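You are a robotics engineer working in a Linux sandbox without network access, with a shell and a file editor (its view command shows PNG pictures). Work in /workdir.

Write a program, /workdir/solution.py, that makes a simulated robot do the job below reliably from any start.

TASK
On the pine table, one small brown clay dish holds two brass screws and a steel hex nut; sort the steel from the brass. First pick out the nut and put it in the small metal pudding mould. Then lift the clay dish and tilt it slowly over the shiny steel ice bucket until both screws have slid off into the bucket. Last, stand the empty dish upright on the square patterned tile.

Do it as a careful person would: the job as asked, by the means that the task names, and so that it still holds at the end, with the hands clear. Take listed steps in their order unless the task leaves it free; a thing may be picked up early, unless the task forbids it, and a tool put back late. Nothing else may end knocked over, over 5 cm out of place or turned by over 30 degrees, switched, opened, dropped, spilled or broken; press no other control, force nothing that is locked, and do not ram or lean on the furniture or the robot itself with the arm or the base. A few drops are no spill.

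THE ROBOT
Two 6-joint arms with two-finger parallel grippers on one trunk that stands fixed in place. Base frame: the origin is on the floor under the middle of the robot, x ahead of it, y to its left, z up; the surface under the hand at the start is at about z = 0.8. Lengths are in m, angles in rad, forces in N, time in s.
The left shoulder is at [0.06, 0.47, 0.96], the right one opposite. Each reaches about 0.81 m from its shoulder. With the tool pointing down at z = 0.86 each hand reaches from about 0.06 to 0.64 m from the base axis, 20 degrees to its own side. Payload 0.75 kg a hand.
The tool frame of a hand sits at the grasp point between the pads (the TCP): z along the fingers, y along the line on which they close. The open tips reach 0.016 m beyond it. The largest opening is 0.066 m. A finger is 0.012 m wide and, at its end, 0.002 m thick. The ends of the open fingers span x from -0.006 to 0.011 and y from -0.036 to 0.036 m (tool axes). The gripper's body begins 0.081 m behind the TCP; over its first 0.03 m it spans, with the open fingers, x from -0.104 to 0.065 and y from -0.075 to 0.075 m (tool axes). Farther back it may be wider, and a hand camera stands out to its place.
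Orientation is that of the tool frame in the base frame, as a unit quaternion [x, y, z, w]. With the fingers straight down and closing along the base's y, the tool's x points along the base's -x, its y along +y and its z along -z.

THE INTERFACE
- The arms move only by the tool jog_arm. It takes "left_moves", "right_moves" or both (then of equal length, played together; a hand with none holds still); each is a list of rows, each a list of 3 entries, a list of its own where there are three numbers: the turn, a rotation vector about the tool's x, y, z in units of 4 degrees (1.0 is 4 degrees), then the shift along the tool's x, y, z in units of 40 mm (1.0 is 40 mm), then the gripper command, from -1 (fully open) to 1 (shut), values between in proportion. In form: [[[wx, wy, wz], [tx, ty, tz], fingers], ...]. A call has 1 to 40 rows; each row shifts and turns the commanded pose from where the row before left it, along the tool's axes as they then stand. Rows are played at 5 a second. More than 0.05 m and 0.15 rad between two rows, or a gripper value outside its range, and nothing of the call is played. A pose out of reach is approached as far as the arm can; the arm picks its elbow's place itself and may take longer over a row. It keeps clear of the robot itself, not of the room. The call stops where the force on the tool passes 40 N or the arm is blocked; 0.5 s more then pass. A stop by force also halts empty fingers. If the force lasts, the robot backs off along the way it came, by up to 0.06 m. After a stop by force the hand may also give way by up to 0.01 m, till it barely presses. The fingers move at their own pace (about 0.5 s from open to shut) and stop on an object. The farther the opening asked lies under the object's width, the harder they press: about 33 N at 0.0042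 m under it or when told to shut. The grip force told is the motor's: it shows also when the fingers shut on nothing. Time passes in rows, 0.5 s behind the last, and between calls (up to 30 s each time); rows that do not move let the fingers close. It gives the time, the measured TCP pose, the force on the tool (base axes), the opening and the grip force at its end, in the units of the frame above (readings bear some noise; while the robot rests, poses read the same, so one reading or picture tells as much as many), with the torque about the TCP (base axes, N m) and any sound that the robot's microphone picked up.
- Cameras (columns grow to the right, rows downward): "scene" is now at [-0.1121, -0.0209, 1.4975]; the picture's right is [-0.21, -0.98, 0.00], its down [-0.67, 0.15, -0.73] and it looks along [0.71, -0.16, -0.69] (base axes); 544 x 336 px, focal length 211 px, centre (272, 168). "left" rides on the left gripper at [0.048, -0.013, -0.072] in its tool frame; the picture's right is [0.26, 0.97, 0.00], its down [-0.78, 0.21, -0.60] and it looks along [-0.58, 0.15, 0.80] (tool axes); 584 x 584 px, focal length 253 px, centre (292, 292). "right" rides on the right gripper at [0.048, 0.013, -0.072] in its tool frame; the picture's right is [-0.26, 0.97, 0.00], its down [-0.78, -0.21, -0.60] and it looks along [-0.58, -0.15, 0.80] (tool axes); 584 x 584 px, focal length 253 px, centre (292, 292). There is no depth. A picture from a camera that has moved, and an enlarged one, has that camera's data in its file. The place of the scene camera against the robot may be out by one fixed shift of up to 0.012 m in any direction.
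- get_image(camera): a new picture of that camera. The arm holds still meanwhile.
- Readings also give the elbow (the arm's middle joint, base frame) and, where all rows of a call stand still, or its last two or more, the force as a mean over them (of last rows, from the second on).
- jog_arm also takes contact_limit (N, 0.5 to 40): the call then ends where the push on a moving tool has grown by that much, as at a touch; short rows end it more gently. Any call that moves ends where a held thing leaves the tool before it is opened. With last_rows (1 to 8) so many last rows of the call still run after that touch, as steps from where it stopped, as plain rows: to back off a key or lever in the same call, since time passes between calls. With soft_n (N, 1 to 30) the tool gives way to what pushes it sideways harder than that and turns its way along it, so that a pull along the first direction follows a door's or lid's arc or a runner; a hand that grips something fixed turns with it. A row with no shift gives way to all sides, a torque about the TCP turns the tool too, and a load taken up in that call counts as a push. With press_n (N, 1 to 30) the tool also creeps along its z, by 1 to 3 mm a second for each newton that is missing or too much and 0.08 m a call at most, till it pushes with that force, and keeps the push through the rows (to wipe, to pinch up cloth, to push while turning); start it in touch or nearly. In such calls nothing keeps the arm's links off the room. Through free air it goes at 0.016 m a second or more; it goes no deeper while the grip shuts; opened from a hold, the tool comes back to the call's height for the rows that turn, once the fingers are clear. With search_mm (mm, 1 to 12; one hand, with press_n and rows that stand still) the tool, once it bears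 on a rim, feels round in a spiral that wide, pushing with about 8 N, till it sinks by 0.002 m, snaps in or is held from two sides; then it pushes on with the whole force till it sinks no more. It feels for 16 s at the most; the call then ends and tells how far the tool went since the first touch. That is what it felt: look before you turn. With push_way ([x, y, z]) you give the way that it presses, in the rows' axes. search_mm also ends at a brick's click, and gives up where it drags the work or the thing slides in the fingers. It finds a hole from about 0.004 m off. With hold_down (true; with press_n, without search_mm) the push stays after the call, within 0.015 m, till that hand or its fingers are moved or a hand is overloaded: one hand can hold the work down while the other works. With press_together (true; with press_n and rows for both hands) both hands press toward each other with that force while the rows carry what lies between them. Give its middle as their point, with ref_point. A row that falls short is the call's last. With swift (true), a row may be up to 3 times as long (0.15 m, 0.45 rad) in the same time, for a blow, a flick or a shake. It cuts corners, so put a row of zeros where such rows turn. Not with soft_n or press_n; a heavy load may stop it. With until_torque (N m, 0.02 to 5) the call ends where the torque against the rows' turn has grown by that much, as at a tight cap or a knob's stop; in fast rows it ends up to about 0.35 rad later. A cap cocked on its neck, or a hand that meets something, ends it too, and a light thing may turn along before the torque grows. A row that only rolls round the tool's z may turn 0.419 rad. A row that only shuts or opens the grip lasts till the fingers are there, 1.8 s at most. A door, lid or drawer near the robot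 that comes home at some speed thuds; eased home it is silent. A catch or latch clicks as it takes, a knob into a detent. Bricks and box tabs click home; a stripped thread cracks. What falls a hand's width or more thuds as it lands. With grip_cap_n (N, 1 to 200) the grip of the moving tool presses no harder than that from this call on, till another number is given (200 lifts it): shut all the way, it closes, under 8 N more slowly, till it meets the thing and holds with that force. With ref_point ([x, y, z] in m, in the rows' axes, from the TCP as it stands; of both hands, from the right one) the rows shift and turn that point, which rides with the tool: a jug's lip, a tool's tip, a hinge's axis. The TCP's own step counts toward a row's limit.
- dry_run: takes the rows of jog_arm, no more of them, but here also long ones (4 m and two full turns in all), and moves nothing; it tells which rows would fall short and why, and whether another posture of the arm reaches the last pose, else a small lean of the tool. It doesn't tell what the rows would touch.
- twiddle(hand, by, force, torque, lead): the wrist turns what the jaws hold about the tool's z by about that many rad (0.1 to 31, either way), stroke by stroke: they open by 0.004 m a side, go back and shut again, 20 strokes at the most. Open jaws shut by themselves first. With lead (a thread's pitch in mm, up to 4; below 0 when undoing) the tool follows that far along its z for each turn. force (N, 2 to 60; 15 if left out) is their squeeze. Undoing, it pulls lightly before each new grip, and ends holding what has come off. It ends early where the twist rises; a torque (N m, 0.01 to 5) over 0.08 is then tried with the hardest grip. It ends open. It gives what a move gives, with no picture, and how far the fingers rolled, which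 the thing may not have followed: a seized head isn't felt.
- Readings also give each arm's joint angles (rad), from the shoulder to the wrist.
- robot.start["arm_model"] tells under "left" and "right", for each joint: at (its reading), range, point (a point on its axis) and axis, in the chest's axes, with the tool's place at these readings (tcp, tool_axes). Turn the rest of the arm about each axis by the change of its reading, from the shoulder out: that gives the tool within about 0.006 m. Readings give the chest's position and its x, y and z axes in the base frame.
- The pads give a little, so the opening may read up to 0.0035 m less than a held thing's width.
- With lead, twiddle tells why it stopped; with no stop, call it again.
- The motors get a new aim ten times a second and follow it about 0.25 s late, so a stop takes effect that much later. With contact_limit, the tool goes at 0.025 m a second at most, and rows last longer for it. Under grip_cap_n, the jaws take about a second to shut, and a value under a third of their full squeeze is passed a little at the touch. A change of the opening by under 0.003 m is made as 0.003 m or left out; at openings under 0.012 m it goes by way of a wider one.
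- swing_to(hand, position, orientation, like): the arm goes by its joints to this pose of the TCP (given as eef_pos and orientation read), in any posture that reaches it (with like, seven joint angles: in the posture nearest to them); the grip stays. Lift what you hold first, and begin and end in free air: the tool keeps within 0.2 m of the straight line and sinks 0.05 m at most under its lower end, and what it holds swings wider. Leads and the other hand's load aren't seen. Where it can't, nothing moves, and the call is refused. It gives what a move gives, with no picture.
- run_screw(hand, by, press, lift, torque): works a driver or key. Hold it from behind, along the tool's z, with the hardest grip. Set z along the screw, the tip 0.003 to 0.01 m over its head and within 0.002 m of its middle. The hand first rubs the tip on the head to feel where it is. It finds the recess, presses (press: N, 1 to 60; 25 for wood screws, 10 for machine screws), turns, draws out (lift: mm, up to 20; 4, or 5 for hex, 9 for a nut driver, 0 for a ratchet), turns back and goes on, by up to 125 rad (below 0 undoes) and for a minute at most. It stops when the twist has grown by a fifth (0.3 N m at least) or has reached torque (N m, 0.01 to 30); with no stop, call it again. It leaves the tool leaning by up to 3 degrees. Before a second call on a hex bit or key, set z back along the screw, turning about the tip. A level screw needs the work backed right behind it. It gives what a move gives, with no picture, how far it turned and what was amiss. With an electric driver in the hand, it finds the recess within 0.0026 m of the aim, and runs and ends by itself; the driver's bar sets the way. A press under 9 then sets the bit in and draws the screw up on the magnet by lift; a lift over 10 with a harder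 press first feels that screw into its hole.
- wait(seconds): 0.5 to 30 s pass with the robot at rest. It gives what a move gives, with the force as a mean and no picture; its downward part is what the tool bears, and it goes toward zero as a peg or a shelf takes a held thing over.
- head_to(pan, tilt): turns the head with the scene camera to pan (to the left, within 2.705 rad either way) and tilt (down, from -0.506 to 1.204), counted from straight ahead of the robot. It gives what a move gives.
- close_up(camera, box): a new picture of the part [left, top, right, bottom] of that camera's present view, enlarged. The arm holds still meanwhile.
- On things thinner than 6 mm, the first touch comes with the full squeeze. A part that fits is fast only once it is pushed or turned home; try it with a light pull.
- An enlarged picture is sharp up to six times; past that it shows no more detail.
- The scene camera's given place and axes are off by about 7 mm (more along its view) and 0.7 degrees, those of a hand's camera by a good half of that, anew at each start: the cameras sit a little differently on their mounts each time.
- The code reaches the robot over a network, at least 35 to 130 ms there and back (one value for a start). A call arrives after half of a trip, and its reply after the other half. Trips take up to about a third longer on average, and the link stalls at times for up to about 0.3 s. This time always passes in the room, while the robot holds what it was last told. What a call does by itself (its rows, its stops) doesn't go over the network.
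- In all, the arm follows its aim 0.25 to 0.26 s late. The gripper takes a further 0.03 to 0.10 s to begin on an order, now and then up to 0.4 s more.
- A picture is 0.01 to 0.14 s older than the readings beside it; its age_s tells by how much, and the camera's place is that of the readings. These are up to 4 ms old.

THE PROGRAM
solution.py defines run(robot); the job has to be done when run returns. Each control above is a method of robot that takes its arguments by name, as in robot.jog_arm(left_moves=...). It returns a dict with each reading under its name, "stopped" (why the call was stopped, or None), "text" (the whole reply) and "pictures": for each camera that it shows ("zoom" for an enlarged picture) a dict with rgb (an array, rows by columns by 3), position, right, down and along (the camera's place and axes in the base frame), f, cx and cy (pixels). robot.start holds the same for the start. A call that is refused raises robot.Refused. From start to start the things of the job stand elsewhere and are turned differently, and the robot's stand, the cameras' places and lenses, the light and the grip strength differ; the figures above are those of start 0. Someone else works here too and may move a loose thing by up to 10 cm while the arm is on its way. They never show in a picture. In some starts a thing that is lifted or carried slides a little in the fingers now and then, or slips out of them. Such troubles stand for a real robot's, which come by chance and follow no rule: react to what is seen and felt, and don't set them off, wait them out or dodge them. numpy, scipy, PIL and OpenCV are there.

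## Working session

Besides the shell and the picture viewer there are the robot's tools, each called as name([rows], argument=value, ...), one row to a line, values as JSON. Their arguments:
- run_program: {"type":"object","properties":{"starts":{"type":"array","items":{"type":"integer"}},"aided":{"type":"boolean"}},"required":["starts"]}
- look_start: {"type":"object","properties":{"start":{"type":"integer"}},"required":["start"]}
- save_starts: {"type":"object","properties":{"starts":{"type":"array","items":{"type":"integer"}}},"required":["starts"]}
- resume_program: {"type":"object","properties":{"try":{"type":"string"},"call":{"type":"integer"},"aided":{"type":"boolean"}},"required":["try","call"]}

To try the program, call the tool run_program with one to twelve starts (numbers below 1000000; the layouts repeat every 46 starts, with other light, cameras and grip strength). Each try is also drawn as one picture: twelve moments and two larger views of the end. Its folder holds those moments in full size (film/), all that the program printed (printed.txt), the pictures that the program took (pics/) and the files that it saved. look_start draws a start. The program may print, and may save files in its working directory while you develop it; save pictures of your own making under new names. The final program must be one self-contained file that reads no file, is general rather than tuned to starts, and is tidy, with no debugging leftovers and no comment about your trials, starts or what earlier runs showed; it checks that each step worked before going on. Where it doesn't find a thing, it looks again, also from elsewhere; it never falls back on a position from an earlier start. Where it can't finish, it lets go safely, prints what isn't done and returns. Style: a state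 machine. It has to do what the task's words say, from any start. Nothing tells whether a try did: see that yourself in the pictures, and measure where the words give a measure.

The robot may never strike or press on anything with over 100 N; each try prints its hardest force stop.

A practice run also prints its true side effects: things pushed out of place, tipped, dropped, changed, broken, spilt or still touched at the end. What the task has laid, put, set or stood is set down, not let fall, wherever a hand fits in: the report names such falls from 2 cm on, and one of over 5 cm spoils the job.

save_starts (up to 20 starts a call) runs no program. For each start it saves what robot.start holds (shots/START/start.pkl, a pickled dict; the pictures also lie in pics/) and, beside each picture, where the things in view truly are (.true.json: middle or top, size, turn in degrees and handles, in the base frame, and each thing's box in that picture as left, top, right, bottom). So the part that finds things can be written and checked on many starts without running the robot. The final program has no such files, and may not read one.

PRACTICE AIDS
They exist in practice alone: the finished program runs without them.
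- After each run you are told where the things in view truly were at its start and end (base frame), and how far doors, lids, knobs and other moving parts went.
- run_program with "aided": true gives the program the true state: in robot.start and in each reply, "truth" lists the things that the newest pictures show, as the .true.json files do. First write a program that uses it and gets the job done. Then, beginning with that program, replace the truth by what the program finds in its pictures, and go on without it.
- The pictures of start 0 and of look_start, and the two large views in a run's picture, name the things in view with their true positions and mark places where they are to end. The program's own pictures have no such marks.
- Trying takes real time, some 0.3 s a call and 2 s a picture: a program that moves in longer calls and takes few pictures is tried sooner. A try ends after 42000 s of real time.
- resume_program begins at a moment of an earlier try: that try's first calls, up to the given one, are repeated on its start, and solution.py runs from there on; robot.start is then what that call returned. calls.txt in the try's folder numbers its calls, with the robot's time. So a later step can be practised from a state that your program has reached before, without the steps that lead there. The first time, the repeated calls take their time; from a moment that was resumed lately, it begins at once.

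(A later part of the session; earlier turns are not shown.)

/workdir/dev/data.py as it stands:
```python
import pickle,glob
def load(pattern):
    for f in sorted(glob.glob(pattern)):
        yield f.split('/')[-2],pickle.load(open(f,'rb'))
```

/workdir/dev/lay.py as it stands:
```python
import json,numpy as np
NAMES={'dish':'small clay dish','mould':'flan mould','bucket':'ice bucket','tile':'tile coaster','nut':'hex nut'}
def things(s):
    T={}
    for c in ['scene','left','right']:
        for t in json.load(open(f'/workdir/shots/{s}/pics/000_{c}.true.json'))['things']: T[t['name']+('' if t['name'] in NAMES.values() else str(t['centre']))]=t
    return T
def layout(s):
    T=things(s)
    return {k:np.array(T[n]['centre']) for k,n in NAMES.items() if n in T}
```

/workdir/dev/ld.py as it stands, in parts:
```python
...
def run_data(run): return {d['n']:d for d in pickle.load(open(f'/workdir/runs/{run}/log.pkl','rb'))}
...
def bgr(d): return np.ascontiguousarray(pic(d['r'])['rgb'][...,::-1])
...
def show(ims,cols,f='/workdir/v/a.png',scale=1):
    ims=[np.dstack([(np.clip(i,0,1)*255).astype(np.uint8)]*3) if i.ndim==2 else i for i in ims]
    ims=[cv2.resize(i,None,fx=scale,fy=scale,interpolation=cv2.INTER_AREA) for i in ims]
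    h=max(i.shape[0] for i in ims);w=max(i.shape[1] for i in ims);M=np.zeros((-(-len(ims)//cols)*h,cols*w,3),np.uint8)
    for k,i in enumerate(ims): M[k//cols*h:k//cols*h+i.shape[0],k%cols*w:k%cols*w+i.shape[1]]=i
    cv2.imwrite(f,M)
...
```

```bash
cd /workdir && cat dev/debug.py dev/ld.py lg.sh sh.py build.sh dev/ed.py; ls runs | tail -20
```

```text
# ================= debug hooks
import pickle as _pk, functools as _ft, traceback as _tb
np.set_printoptions(precision=3,suppress=True,linewidth=200)
SHOOT=False
_LOG=open('log.txt','w');_DATA=[];_J={}
def P(*a): print(*a,file=_LOG,flush=True)
_SH={'small clay dish':'D','flan mould':'M','ice bucket':'B','tile coaster':'T','hex nut':'N','brass screw':'S'}
def _tr(r): return ' '.join('%s(%.3f,%.3f,%.3f t%d)'%(_SH[t['name']],*t['centre'],t['tilt']) for t in r.get('truth',[]) if t['name'] in _SH)
_call=Link.call
def _c(self,control,**kw):
    r=_call(self,control,**kw);self.n=getattr(self,'n',0)+1
    if r.get('stopped'): P('    STOP',self.n,r['stopped'][:110])
    h=[l for l in r['text'].split('\n') if l.startswith('heard')]
    if h: P('    ',self.n,h)
    if r.get('pictures'):
        j=_J['j'];self.last=r
        _DATA.append(dict(n=self.n,state=_J.get('s'),cam=kw.get('camera'),rd={k:v for k,v in self.reading.items() if k not in('pictures','truth')},r=r,things=dict(j.things),
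            arms={a.side:dict(lean=a.lean,offset=a.offset,err=a.camera_error,load=a.load,hold=a.hold) for a in j.arms}))
    return r
Link.call=_c
def _wrap(cls,name,after=None,before=None):
    f=getattr(cls,name)
    @_ft.wraps(f)
    def g(self,*a,**k):
        if before: before(self,*a,**k)
        try: r=f(self,*a,**k)
        except Setback as e:
            if not getattr(e,'told',0): P('  !! SETBACK in',name,':',e);e.told=1
            raise
        if after: after(self,r,*a,**k)
        return r
    setattr(cls,name,g)
def _enter(n):
    def b(j):
        _J['s']=n;P('%s #%d t=%.0f'%(n.upper(),getattr(j.link,'n',0),j.link.reading['clock']),j.arm.side if j.arm else '')
    return b
_deg=lambda R:np.degrees(turn_of(R)).round(1)
_mm=lambda v:(np.asarray(v)*1000).round(1)
def _plan(j,r): P('  plan',j.arm.side,'direct' if j.direct else 'relay','cost %.1f'%j.plan.cost,'tilt %.0f'%np.degrees(np.arccos(-j.plan.pose[1][2,2])),'stretch %.3f'%j.arm.joints(j.plan.pose)[1])
for n in ['survey','choose_nut_grip','pick_nut','pass_nut','put_nut_in_mould','choose_dish_grip','pick_dish','pass_dish','pour_screws','stand_dish','recover','give_up']+[n for n in globals().get('_MORE',[])]:
    if hasattr(Job,n): _wrap(Job,n,before=_enter(n),after=_plan if n.startswith('choose') else None)
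_wrap(Job,'find_things',lambda j,r:P('  seen',{k:v[:2].round(3).tolist() for k,v in j.things.items()},'\n  true',_tr(j.link.last)))
_wrap(Job,'sight',lambda j,r,arm,kind,*a:P('  sight#%d'%j.link.n,kind,'off',_mm(arm.offset),'lean',_deg(arm.lean)[:2],np.round(r.note,2)))
_wrap(Job,'look_for',lambda j,r,kind,c,rad:P('  look#%d'%j.link.n,kind,None if r[1] is None else _mm(r[1]-c)[:2]) if rad>0.1 and (r[1] is None or length(r[1]-c)>0.004) else 0)
def _fw(name,fmt):
    f=globals()[name]
    def g(*a,**k):
        r=f(*a,**k);t=fmt(r,*a,**k)
        if t: P('   ',name,t)
        return r
    globals()[name]=g
_fw('resemblance',lambda r,v,e,kind,p:'%s %.2f %d'%(kind,r,v.note[0]))
_fw('floor_contrast',lambda r,*a:'%.2f'%r)
_fw('stands_on_tile',lambda r,v,t:'%s %d %s'%(r,v.note,_mm(t['dish']-t['tile'])))
_fw('find_nut',lambda r,v,g,rad:'%s %s'%(None if r is None else (_mm(r[0]-g)[:2],round(np.degrees(r[1]))),np.round(v.note,2)))
_fw('table_front',lambda r,*a:'%.3f'%r)
_fw('pour',lambda r,a,*x:'cost %.1f lip/way %s'%(r.cost,np.degrees(r.details[:2]).round()) if a.load else None)
def _pre(a,g):
    if g==0: a.link.call('get_image',camera=a.side);P('  pre#%d'%a.link.n,_tr(a.link.last))
def _post(a,r,g):
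    if g==0: a.link.call('get_image',camera=a.side);P('  post#%d'%a.link.n,_tr(a.link.last))
if SHOOT: _wrap(Arm,'set_gap',_post,_pre)
_wrap(Job,'check_hold',lambda j,r:P('  hold#%d'%j.link.n,'unseen' if r is None else 'brass %d'%len(r),_mm(j.arm.hold[0]),'up in tool',j.arm.hold[1][2].round(2),'gap',j.arm.gap,_tr(j.link.last)))
_wrap(Arm,'set_gap',lambda a,r,g:P('  gap#%d %.3f -> %.4f'%(a.link.n,g,a.gap),a.link.reading[a.side+'_grasp_force'],'tip',a.pose[0].round(4)))
def _gl(a,r,pose,step=0.008,learn=True):
    if not learn: P('  glide#%d miss'%a.link.n,_mm(a.pose[0]-pose[0]),'F',a.link.reading[a.side+'_wrist_force'])
_wrap(Arm,'glide',_gl)
def run(robot):
    j=_J['j']=Job(robot)
    try: j.run()
    except Exception: P(_tb.format_exc());raise
    finally:
        P('END t=%.0f'%j.link.reading['clock'],j.nut_sorted,j.poured,j.dish_stood,j.setbacks)
        if j.setbacks: print(j.setbacks)
        _pk.dump(_DATA,open('log.pkl','wb'))
import sys,time,pickle;sys.path.insert(0,'/workdir/dev')
from lay import *
from data import *
for f in ['10_head','20_kin','30_arm','40_vision','50_plan']: exec(open(f'/workdir/src/{f}.py').read())
np.set_printoptions(precision=3,suppress=True,linewidth=200)
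def true(r,k):
    t=[t for t in r['truth'] if t['name']==NAMES[k]]
    return at_height(t[0]['centre'],0.8) if t else None
def pic(r): return list(r['pictures'].values())[0]
def pose_of(rd,h):
    axes=Rotation.from_quat(rd[h+'_orientation']).as_matrix();return np.array(rd[h+'_eef_pos'])+axes@TCP_TO_TIP,axes
def run_data(run): return {d['n']:d for d in pickle.load(open(f'/workdir/runs/{run}/log.pkl','rb'))}
def hview(d):
    h=d['cam'];a=d['arms'][h];return hand_view(pic(d['r']),pose_of(d['rd'],h),d['rd'][h+'_finger_gap'],a['err'],a['lean'])
def bgr(d): return np.ascontiguousarray(pic(d['r'])['rgb'][...,::-1])
def dots(im,v,pts,col=(0,255,0),r=1):
    for p in v.project(np.reshape(pts,(-1,3))): cv2.circle(im,tuple(p.round().astype(int).tolist()),r,col,-1)
def show(ims,cols,f='/workdir/v/a.png',scale=1):
    ims=[np.dstack([(np.clip(i,0,1)*255).astype(np.uint8)]*3) if i.ndim==2 else i for i in ims]
    ims=[cv2.resize(i,None,fx=scale,fy=scale,interpolation=cv2.INTER_AREA) for i in ims]
    h=max(i.shape[0] for i in ims);w=max(i.shape[1] for i in ims);M=np.zeros((-(-len(ims)//cols)*h,cols*w,3),np.uint8)
    for k,i in enumerate(ims): M[k//cols*h:k//cols*h+i.shape[0],k%cols*w:k%cols*w+i.shape[1]]=i
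    cv2.imwrite(f,M)
def moves(run):
    last={}
    for n,d in run_data(run).items():
        for t in d['r'].get('truth',[]):
            if t['name'] in list(NAMES.values())[:4]:
                c=np.array(t['centre']);k=t['name']
                if k in last and level(c-last[k][1])>0.012 and not(k==NAMES['dish'] and (c[2]>0.83 or last[k][1][2]>0.83)):
                    print(run,k,'moved',((c-last[k][1])*1e3).round(),'between',last[k][0],n,d['state'],'t',d['rd']['clock'],'tips',[pose_of(x,h)[0].round(2) for x in (last[k][2],d['rd']) for h in SIDES if pose_of(x,h)[0][2]<1.1])
                last[k]=n,c,d['rd']
def held_view(d):
    v=hview(d);h=d['cam'];a=d['arms'][h];hold=a['hold'];rp=pose_of(d['rd'],h)
    v.straighten(swing(UP,a['lean'].T@rp[1]@hold[1][2]));axes=v.lean.T@rp[1]
    return v,v.tip-axes@hold[1].T@hold[0]
#!/bin/sh
# lg.sh run from to : compact log
sed -n "${2:-1},${3:-400}p" /workdir/runs/$1/log.txt | grep -v '^  true\|^  seen' | sed -E 's/ [MBT]\([^)]*\)//g' | cut -c1-${W:-190}
import sys,pickle,cv2,numpy as np,subprocess
run=sys.argv[1];cols=sys.argv[2];sc=sys.argv[3]
D={d['n']:d for d in pickle.load(open(f'runs/{run}/log.pkl','rb'))}
fs=[]
for n in sys.argv[4:]:
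    p=list(D[int(n)]['r']['pictures'].values())[0];f=f'v/{n}.png';cv2.imwrite(f,p['rgb'][...,::-1]);fs.append(f)
subprocess.run(['python','mont.py','v/a.png',cols,sc]+fs)
#!/bin/sh
cd /workdir; cat src/*.py > solution.py; [ "$1" = final ] || cat dev/debug.py >> solution.py; cd /tmp && python -c "import sys;sys.path.insert(0,'/workdir');import solution" && wc -l /workdir/solution.py
def edit(f,*pairs):
    f='/workdir/'+f;s=open(f).read()
    for a,b in pairs:
        if isinstance(a,tuple):
            i=s.index(a[0]);j=s.index(a[1],i) if a[1] else len(s);s=s[:i]+b+s[j:]
        else:
            assert s.count(a)==1,(f,a,s.count(a))
            s=s.replace(a,b)
    open(f,'w').write(s)
011_start41
011_start7
012_start4
012_start8
013_start4
013_start8
014_start1
014_start13
014_start23
014_start3
014_start7
014_start8
015_start0
015_start1
015_start13
015_start27
015_start3
015_start30
015_start7
015_start8
```

```bash
cd /workdir && ./lg.sh 015_start8 | grep -v "sight\|glide\|gap#" | cut -c1-170; echo; grep -h -B4 "SETBACK" runs/015_start{1,3,27}/log.txt | grep -v "^  true\|^  seen" | cut -c1-120
```

```text
SURVEY #0 t=0 left
    find_nut (array([10.5,  0.2]), 61) [0.98 1.  ]
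CHOOSE_NUT_GRIP #12 t=8 left
  plan left direct cost 4.4 tilt 35 stretch 0.540
PICK_NUT #12 t=8 left
  look#15 dish None
    resemblance dish 0.97 9376
  look#17 bucket None
    resemblance bucket 0.37 6651
  !! SETBACK in pick_nut : the bucket is not where it was
RECOVER #17 t=16 left
SURVEY #18 t=18 left
    find_nut (array([10.5,  0.2]), 61) [0.98 1.  ]
CHOOSE_NUT_GRIP #25 t=22 left
  plan left direct cost 4.4 tilt 35 stretch 0.540
PICK_NUT #25 t=22 left
  look#28 dish None
    resemblance dish 0.98 9131
    resemblance dish 1.00 9000
  look#30 bucket None
    resemblance bucket 0.37 6210
    resemblance bucket 0.53 6164
    find_nut (array([10.5,  0.5]), 59) [0.92 1.  ]
    find_nut (array([2.4, 0.2]), 60) [0.98 1.  ]
PUT_NUT_IN_MOULD #39 t=42 left
  look#43 bucket None
    resemblance bucket 0.85 9843
    resemblance bucket 0.43 4239
    floor_contrast 0.85
SURVEY #54 t=59 left
    find_nut None [0.]
CHOOSE_DISH_GRIP #61 t=63 left
  plan left direct cost 1.0 tilt 20 stretch 0.540
PICK_DISH #61 t=63 left
  look#66 bucket [-13.  -5.]
POUR_SCREWS #77 t=84 left
  hold#78 brass 149 [50.2  0.  12. ] up in tool [-0.27  0.22 -0.94] gap 0.0076 N(0.363,0.179,0.808 t0) D(0.518,0.025,0.843 t1) S(0.510,0.047,0.836 t1) S(0.517,0.005,0.836
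    pour cost 0.7 lip/way [180.  60.]
  look#80 bucket None
    resemblance bucket 0.85 9025
    resemblance bucket 0.93 5093
     83 ['heard: thud, thud']
  hold#86 brass 0 [50.8  0.  14.1] up in tool [-0.12  0.26 -0.96] gap 0.0072 N(0.363,0.179,0.808 t0) D(0.494,0.151,0.961 t9) S(0.583,0.188,0.807 t90)
STAND_DISH #86 t=110 left
  hold#87 brass 0 [50.7  0.  13.9] up in tool [-0.12  0.26 -0.96] gap 0.0072 N(0.363,0.179,0.808 t0) D(0.494,0.151,0.961 t9) S(0.583,0.188,0.807 t90)
PASS_DISH #87 t=110 left
  hold#88 brass 0 [50.7 -0.  13.8] up in tool [-0.12  0.26 -0.96] gap 0.0072 N(0.363,0.179,0.808 t0) D(0.494,0.151,0.961 t9) S(0.583,0.188,0.807 t90)
    table_front 0.289
SURVEY #99 t=128 left
    find_nut None [0.]
    stands_on_tile False 0 [-14.9 176.6   0. ]
CHOOSE_DISH_GRIP #106 t=134 left
  plan right direct cost 0.0 tilt 14 stretch 0.523
PICK_DISH #106 t=134 right
  look#109 dish None
    resemblance dish 0.94 9544
    resemblance dish 0.03 9544
  look#111 bucket [4.3 0. ]
STAND_DISH #121 t=153 right
  hold#122 brass 0 [50.  -0.  11.6] up in tool [-0.01 -0.26 -0.96] gap 0.0065 D(0.389,0.011,0.846 t2)
  look#126 tile None
    resemblance tile 0.94 2132
SURVEY #133 t=169 right
    find_nut None [0.02]
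    stands_on_tile True 0 [ 8.3 -1.7  0. ]
END t=174 True True True ['the bucket is not where it was']

  plan left direct cost 2.7 tilt 26 stretch 0.561
PICK_DISH #51 t=50 left
  gap#52 0.026 -> 0.0262 0.0 tip [0.299 0.471 1.151]
  look#56 bucket [-13.6   7.6]
  !! SETBACK in pick_dish : the bucket is not where it was
--
POUR_SCREWS #63 t=67 left
  hold#64 brass 123 [46.5  0.  11.6] up in tool [ 0.    0.26 -0.97] gap 0.0042 M(0.351,0.354,0.824 t0) D(0.457,0.061,0.8
    pour cost 0.3 lip/way [198.  60.]
  look#66 bucket [ 1. 15.]
  !! SETBACK in pour_screws : the bucket is not where it was
--
PASS_NUT #30 t=28 right
    table_front 0.355
  look#32 dish None
    resemblance dish 0.38 2851
  !! SETBACK in pass_nut : the dish is not where it was
--
  look#136 mould None
    resemblance mould 0.86 1754
    resemblance mould 0.74 1703
  look#137 bucket [25.7 13.7]
  !! SETBACK in pick_dish : the bucket is not where it was
--
    resemblance mould 0.98 2487
  look#225 bucket None
    resemblance bucket 0.25 3546
    resemblance bucket 0.37 3474
  !! SETBACK in pick_dish : the bucket is not where it was
```

```bash
cd /workdir && ./lg.sh 015_start13 1 130 | grep -v "sight\|glide\|gap#" | cut -c1-170; grep "^  seen\|^  true" runs/015_start13/log.txt | head -12 | cut -c1-250
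```

```text
SURVEY #0 t=0 left
    find_nut (array([10.7,  0.5]), 60) [0.96 1.  ]
CHOOSE_NUT_GRIP #12 t=8 left
  plan right direct cost 8.1 tilt 40 stretch 0.569
PICK_NUT #12 t=8 right
    find_nut (array([ 9.9, -0.6]), 60) [0.93 1.  ]
    find_nut (array([-0.8, -0.4]), 61) [0.97 1.  ]
PUT_NUT_IN_MOULD #27 t=29 right
  look#29 dish None
    resemblance dish 0.90 7118
    floor_contrast 1.00
SURVEY #43 t=46 right
    find_nut None [0.09]
CHOOSE_DISH_GRIP #50 t=52 right
  plan right relay cost 1.8 tilt 16 stretch 0.574
PICK_DISH #50 t=52 right
PASS_DISH #65 t=73 right
  hold#66 brass 299 [48.6  0.  10.5] up in tool [ 0.07 -0.2  -0.98] gap 0.0046 N(0.449,0.004,0.808 t0) D(0.564,-0.042,0.847 t3) S(0.572,-0.029,0.841 t3) S(0.558,-0.061,0.
    pour cost inf lip/way [110.   0.]
    pour cost inf lip/way [110.   0.]
    pour cost inf lip/way [110.   0.]
    pour cost inf lip/way [110.   0.]
    pour cost inf lip/way [110.   0.]
    pour cost inf lip/way [110.   0.]
    pour cost inf lip/way [110.   0.]
    pour cost inf lip/way [110.   0.]
    pour cost inf lip/way [110.   0.]
    pour cost inf lip/way [110.   0.]
    pour cost inf lip/way [110.   0.]
    pour cost inf lip/way [110.   0.]
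    pour cost inf lip/way [110.   0.]
    pour cost inf lip/way [110.   0.]
    pour cost inf lip/way [110.   0.]
    pour cost inf lip/way [110.   0.]
    pour cost inf lip/way [110.   0.]
    pour cost inf lip/way [110.   0.]
    table_front 0.358
SURVEY #78 t=87 right
    find_nut None [0.18]
CHOOSE_DISH_GRIP #85 t=94 right
  plan right relay cost 1.5 tilt 16 stretch 0.569
PICK_DISH #85 t=94 right
PASS_DISH #101 t=117 right
  hold#102 brass 307 [47.8 -0.   8.6] up in tool [ 0.09 -0.21 -0.97] gap 0.0044 N(0.449,0.004,0.808 t0) D(0.563,-0.035,0.848 t3) S(0.570,-0.021,0.842 t3) S(0.558,-0.055,0
    pour cost inf lip/way [110.   0.]
    pour cost inf lip/way [110.   0.]
    pour cost inf lip/way [110.   0.]
    pour cost inf lip/way [110.   0.]
    pour cost inf lip/way [110.   0.]
    pour cost inf lip/way [110.   0.]
    pour cost inf lip/way [110.   0.]
    pour cost inf lip/way [110.   0.]
    pour cost inf lip/way [110.   0.]
    pour cost inf lip/way [110.   0.]
    pour cost inf lip/way [110.   0.]
    pour cost inf lip/way [110.   0.]
    pour cost inf lip/way [110.   0.]
    pour cost inf lip/way [110.   0.]
    pour cost inf lip/way [110.   0.]
    pour cost inf lip/way [110.   0.]
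    pour cost inf lip/way [110.   0.]
    pour cost inf lip/way [110.   0.]
    table_front 0.358
SURVEY #113 t=131 right
    find_nut None [0.19]
CHOOSE_DISH_GRIP #120 t=138 right
  plan right relay cost 1.6 tilt 16 stretch 0.570
PICK_DISH #120 t=138 right
PASS_DISH #135 t=160 right
  hold#136 brass 296 [47.  -0.   8.8] up in tool [ 0.12 -0.25 -0.96] gap 0.0042 N(0.449,0.004,0.808 t0) D(0.563,-0.039,0.844 t1) S(0.566,-0.024,0.837 t1) S(0.557,-0.058,0
    pour cost inf lip/way [110.   0.]
    pour cost inf lip/way [110.   0.]
    pour cost inf lip/way [110.   0.]
    pour cost inf lip/way [110.   0.]
    pour cost inf lip/way [110.   0.]
    pour cost inf lip/way [110.   0.]
    pour cost inf lip/way [110.   0.]
    pour cost inf lip/way [110.   0.]
    pour cost inf lip/way [110.   0.]
    pour cost inf lip/way [110.   0.]
    pour cost inf lip/way [110.   0.]
    pour cost inf lip/way [110.   0.]
    pour cost inf lip/way [110.   0.]
    pour cost inf lip/way [110.   0.]
    pour cost inf lip/way [110.   0.]
    pour cost inf lip/way [110.   0.]
    pour cost inf lip/way [110.   0.]
    pour cost inf lip/way [110.   0.]
    table_front 0.358
SURVEY #147 t=173 right
  seen {'dish': [0.573, -0.009], 'mould': [0.452, 0.01], 'bucket': [0.614, 0.161], 'tile': [0.462, -0.188]} 
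  true N(0.581,-0.017,0.810 t0) M(0.449,0.003,0.824 t0) D(0.570,-0.017,0.817 t0) B(0.610,0.153,0.859 t0) S(0.562,0.006,0.810 t0) S(0.569,-0.037,0.810 t0) T(0.459,-0.197,0.804 t0)
  seen {'dish': [0.573, -0.009], 'mould': [0.45, 0.007], 'bucket': [0.614, 0.161], 'tile': [0.462, -0.188]} 
  true N(0.449,0.004,0.808 t0) M(0.446,0.000,0.824 t0) D(0.570,-0.017,0.817 t0) B(0.610,0.153,0.859 t0) S(0.562,0.006,0.810 t0) S(0.569,-0.037,0.810 t0) T(0.459,-0.197,0.804 t0)
  seen {'dish': [0.563, -0.014], 'mould': [0.45, 0.007], 'bucket': [0.614, 0.161], 'tile': [0.462, -0.188]} 
  true N(0.449,0.004,0.808 t0) M(0.446,0.000,0.824 t0) D(0.559,-0.022,0.817 t0) B(0.610,0.153,0.859 t0) S(0.564,-0.007,0.810 t0) S(0.558,-0.042,0.810 t0) T(0.459,-0.197,0.804 t0)
  seen {'dish': [0.565, -0.013], 'mould': [0.45, 0.007], 'bucket': [0.614, 0.161], 'tile': [0.462, -0.188]} 
  true N(0.449,0.004,0.808 t0) M(0.446,0.000,0.824 t0) D(0.562,-0.021,0.817 t0) B(0.610,0.153,0.859 t0) S(0.564,-0.007,0.810 t0) S(0.561,-0.042,0.810 t0) T(0.459,-0.197,0.804 t0)
  seen {'dish': [0.563, -0.015], 'mould': [0.45, 0.007], 'bucket': [0.614, 0.161], 'tile': [0.462, -0.188]} 
  true N(0.449,0.004,0.808 t0) M(0.446,0.000,0.824 t0) D(0.559,-0.022,0.817 t0) B(0.610,0.153,0.859 t0) S(0.560,-0.008,0.810 t0) S(0.557,-0.042,0.810 t0) T(0.459,-0.197,0.804 t0)
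  seen {'dish': [0.563, -0.014], 'mould': [0.45, 0.007], 'bucket': [0.614, 0.161], 'tile': [0.462, -0.188]} 
  true N(0.449,0.004,0.808 t0) M(0.446,0.000,0.824 t0) D(0.559,-0.021,0.817 t0) B(0.610,0.153,0.859 t0) S(0.559,-0.007,0.810 t0) S(0.557,-0.040,0.810 t0) T(0.459,-0.197,0.804 t0)
```

```bash
cd /workdir && cat > t24.py <<'E'
exec(open('dev/ld.py').read())
ims=[]
for run,ns in [('015_start8',(10,17)),('015_start1',(56,)),('015_start3',(66,)),('015_start27',(137,225))]:
    D=run_data(run)
    for n in ns: ims.append(bgr(D[n]))
print([i.shape for i in ims])
show(ims,3,scale=0.8)
E
python t24.py
```

```text
[(336, 544, 3), (336, 544, 3), (336, 544, 3), (336, 544, 3), (336, 544, 3), (336, 544, 3)]
```

View /workdir/v/a.png

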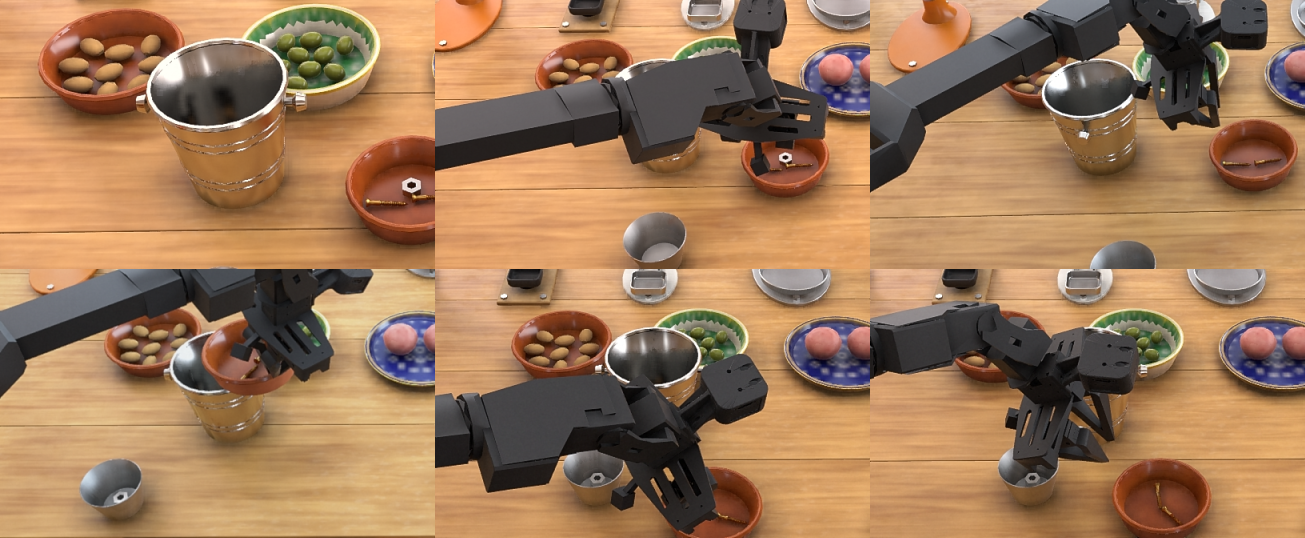

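```bash
cd /workdir && for s in 7 0; do echo == $s; awk '/^STAND_DISH/{c++} c>=2' runs/015_start$s/log.txt | grep -v "^  true" | head -34 | sed -E 's/ [MBNS]\([^)]*\)//g' | cut -c1-170; done; grep -h "stands_on_tile" runs/01[45]*/log.txt | awk '{print}' | grep -v "False 0 \[.* 1[0-9][0-9]" | head -30
```

```text
== 7
STAND_DISH #123 t=155 right
  hold#124 brass 0 [47.1 -0.   9. ] up in tool [-0.01 -0.26 -0.97] gap 0.0043 D(0.414,0.033,0.843 t1) T(0.486,-0.309,0.804 t0)
    STOP 125 stopped in row 7 (right hand): the held thing left the tool; the commanded pose is now the measured one
  !! SETBACK in stand_dish : the dish slipped from the fingers
RECOVER #125 t=157 right
  gap#126 0.020 -> 0.0199 0.2 tip [ 0.414 -0.05   0.847]
SURVEY #128 t=164 right
  seen {'dish': [0.467, 0.013], 'mould': [0.358, 0.259], 'bucket': [0.584, 0.153], 'tile': [0.508, -0.298]} 
    find_nut None [0.]
    stands_on_tile False 0 [-40.6 310.5   0. ]
CHOOSE_DISH_GRIP #135 t=168 right
  plan right direct cost 0.0 tilt 14 stretch 0.520
PICK_DISH #135 t=168 right
  gap#136 0.026 -> 0.0261 0.1 tip [ 0.298 -0.474  1.147]
  look#140 bucket [4.2 1.8]
  look#141 tile [-4.2  0.6]
  sight#142 dish off [-24.9 -23.3   6.6] lean [3.3 3.7] [1. 1.]
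  sight#144 dish off [-22.8 -26.6   4.1] lean [3.6 3.6] [0.96 0.96]
  sight#147 dish off [-21.9 -26.    4.3] lean [3.8 4.2] [0.98 0.98]
  glide#148 miss [0.8 1.7 1.3] F [-12.4, -15.1, 0.7]
  gap#149 0.000 -> 0.0070 22.7 tip [ 0.399 -0.028  0.816]
STAND_DISH #150 t=188 right
  hold#151 brass 0 [50.7 -0.  11.9] up in tool [-0.02 -0.25 -0.97] gap 0.007 D(0.446,-0.005,0.845 t1) T(0.486,-0.309,0.804 t0)
  look#155 tile None
    resemblance tile 0.85 2406
    resemblance tile 0.82 2143
  gap#161 0.020 -> 0.0199 0.1 tip [ 0.494 -0.271  0.835]
SURVEY #162 t=205 right
  seen {'dish': [0.525, -0.321], 'mould': [0.358, 0.259], 'bucket': [0.583, 0.152], 'tile': [0.508, -0.298]} 
    find_nut None [0.12]
    stands_on_tile False 140 [ 17.  -23.4   0. ]
CHOOSE_DISH_GRIP #171 t=209 right
  !! SETBACK in choose_dish_grip : the dish or the tile is out of reach
RECOVER #171 t=209 right
== 0
STAND_DISH #152 t=176 right
  hold#153 brass 0 [49.5 -0.   9. ] up in tool [-0.12 -0.23 -0.97] gap 0.0063 D(0.383,0.084,0.843 t0) T(0.537,-0.261,0.804 t0)
  look#157 tile [-3.  3.]
  gap#164 0.020 -> 0.0202 0.0 tip [ 0.514 -0.215  0.819]
SURVEY #165 t=196 right
  seen {'dish': [0.53, -0.266], 'mould': [0.375, -0.037], 'bucket': [0.555, 0.048], 'tile': [0.53, -0.26]} 
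    find_nut None [0.]
    stands_on_tile False 831 [-0.5 -6.4 -0. ]
CHOOSE_DISH_GRIP #174 t=200 right
  !! SETBACK in choose_dish_grip : the dish or the tile is out of reach
RECOVER #174 t=200 right
SURVEY #175 t=203 right
  seen {'dish': [0.53, -0.266], 'mould': [0.375, -0.037], 'bucket': [0.555, 0.048], 'tile': [0.53, -0.26]} 
    find_nut None [0.]
    stands_on_tile False 838 [-0.4 -6.4 -0. ]
CHOOSE_DISH_GRIP #183 t=203 right
  !! SETBACK in choose_dish_grip : the dish or the tile is out of reach
RECOVER #183 t=203 right
SURVEY #184 t=205 right
  seen {'dish': [0.53, -0.266], 'mould': [0.375, -0.037], 'bucket': [0.555, 0.049], 'tile': [0.53, -0.26]} 
    find_nut None [0.]
    stands_on_tile False 834 [-0.5 -6.5 -0. ]
CHOOSE_DISH_GRIP #192 t=205 right
  !! SETBACK in choose_dish_grip : the dish or the tile is out of reach
RECOVER #192 t=205 right
SURVEY #193 t=208 right
  seen {'dish': [0.529, -0.267], 'mould': [0.375, -0.037], 'bucket': [0.555, 0.048], 'tile': [0.53, -0.26]} 
    find_nut None [0.]
    stands_on_tile False 830 [-0.5 -6.5 -0. ]
CHOOSE_DISH_GRIP #201 t=208 right
  !! SETBACK in choose_dish_grip : the dish or the tile is out of reach
RECOVER #201 t=208 right
SURVEY #202 t=210 right
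  seen {'dish': [0.53, -0.267], 'mould': [0.375, -0.037], 'bucket': [0.555, 0.048], 'tile': [0.53, -0.26]} 
    stands_on_tile False 541 [-103.3  141.1    0. ]
    stands_on_tile False 0 [-115.5  310.6    0. ]
    stands_on_tile False 0 [-111.5  241.     0. ]
    stands_on_tile True 5 [6.6 4.8 0. ]
    stands_on_tile False 0 [-146.3  345.7   -0. ]
    stands_on_tile False 831 [-0.5 -6.4 -0. ]
    stands_on_tile False 838 [-0.4 -6.4 -0. ]
    stands_on_tile False 834 [-0.5 -6.5 -0. ]
    stands_on_tile False 830 [-0.5 -6.5 -0. ]
    stands_on_tile False 848 [-0.4 -6.5 -0. ]
    stands_on_tile False 835 [-0.5 -6.5 -0. ]
    stands_on_tile False 833 [-0.5 -6.5 -0. ]
    stands_on_tile False 833 [-0.5 -6.5 -0. ]
    stands_on_tile False 602 [-101.2  142.4    0. ]
    stands_on_tile True 0 [15.5  0.4  0. ]
    stands_on_tile True 0 [12.2 -7.8  0. ]
    stands_on_tile False 539 [-110.7  137.7   -0. ]
    stands_on_tile True 0 [ 8.6 -4.  -0. ]
    stands_on_tile False 0 [-106.3  289.5    0. ]
    stands_on_tile False 0 [-40.6 310.5   0. ]
    stands_on_tile False 140 [ 17.  -23.4   0. ]
    stands_on_tile False 143 [ 17.  -23.4   0. ]
    stands_on_tile False 136 [ 17.  -23.4   0. ]
    stands_on_tile False 142 [ 17.  -23.4   0. ]
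    stands_on_tile False 133 [ 17.  -23.4   0. ]
    stands_on_tile False 138 [ 16.9 -23.4   0. ]
    stands_on_tile False 141 [ 16.9 -23.4   0. ]
    stands_on_tile True 0 [ 8.3 -1.7  0. ]
```

```bash
cd /workdir && sed -n '/^STAND_DISH #150/,/^CHOOSE/p' runs/015_start7/log.txt | grep "true\|hold" | cut -c1-250; python - <<'E'
exec(open('dev/ld.py').read())
ims=[]
for run,ns in [('015_start7',(155,171)),('015_start0',(157,174))]:
    D=run_data(run)
    for n in ns: ims.append(bgr(D[n])); print(n,[(t['name'],t['centre'],t['tilt']) for t in D[n]['r']['truth'] if t['name'] in (NAMES['dish'],NAMES['tile'])])
show(ims,2,scale=1)
E
```

```text
  hold#151 brass 0 [50.7 -0.  11.9] up in tool [-0.02 -0.25 -0.97] gap 0.007 M(0.339,0.241,0.824 t0) D(0.446,-0.005,0.845 t1) B(0.560,0.133,0.859 t0) T(0.486,-0.309,0.804 t0)
  true M(0.339,0.241,0.824 t0) D(0.495,-0.328,0.825 t0) B(0.560,0.133,0.859 t0) T(0.486,-0.309,0.804 t0)
155 [('small clay dish', [0.495, -0.324, 0.855], 3), ('tile coaster', [0.486, -0.309, 0.804], 0)]
171 [('small clay dish', [0.495, -0.328, 0.825], 0), ('tile coaster', [0.486, -0.309, 0.804], 0)]
157 [('small clay dish', [0.528, -0.258, 0.875], 1), ('tile coaster', [0.537, -0.261, 0.804], 0)]
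174 [('small clay dish', [0.529, -0.264, 0.825], 0), ('tile coaster', [0.537, -0.261, 0.804], 0)]
```

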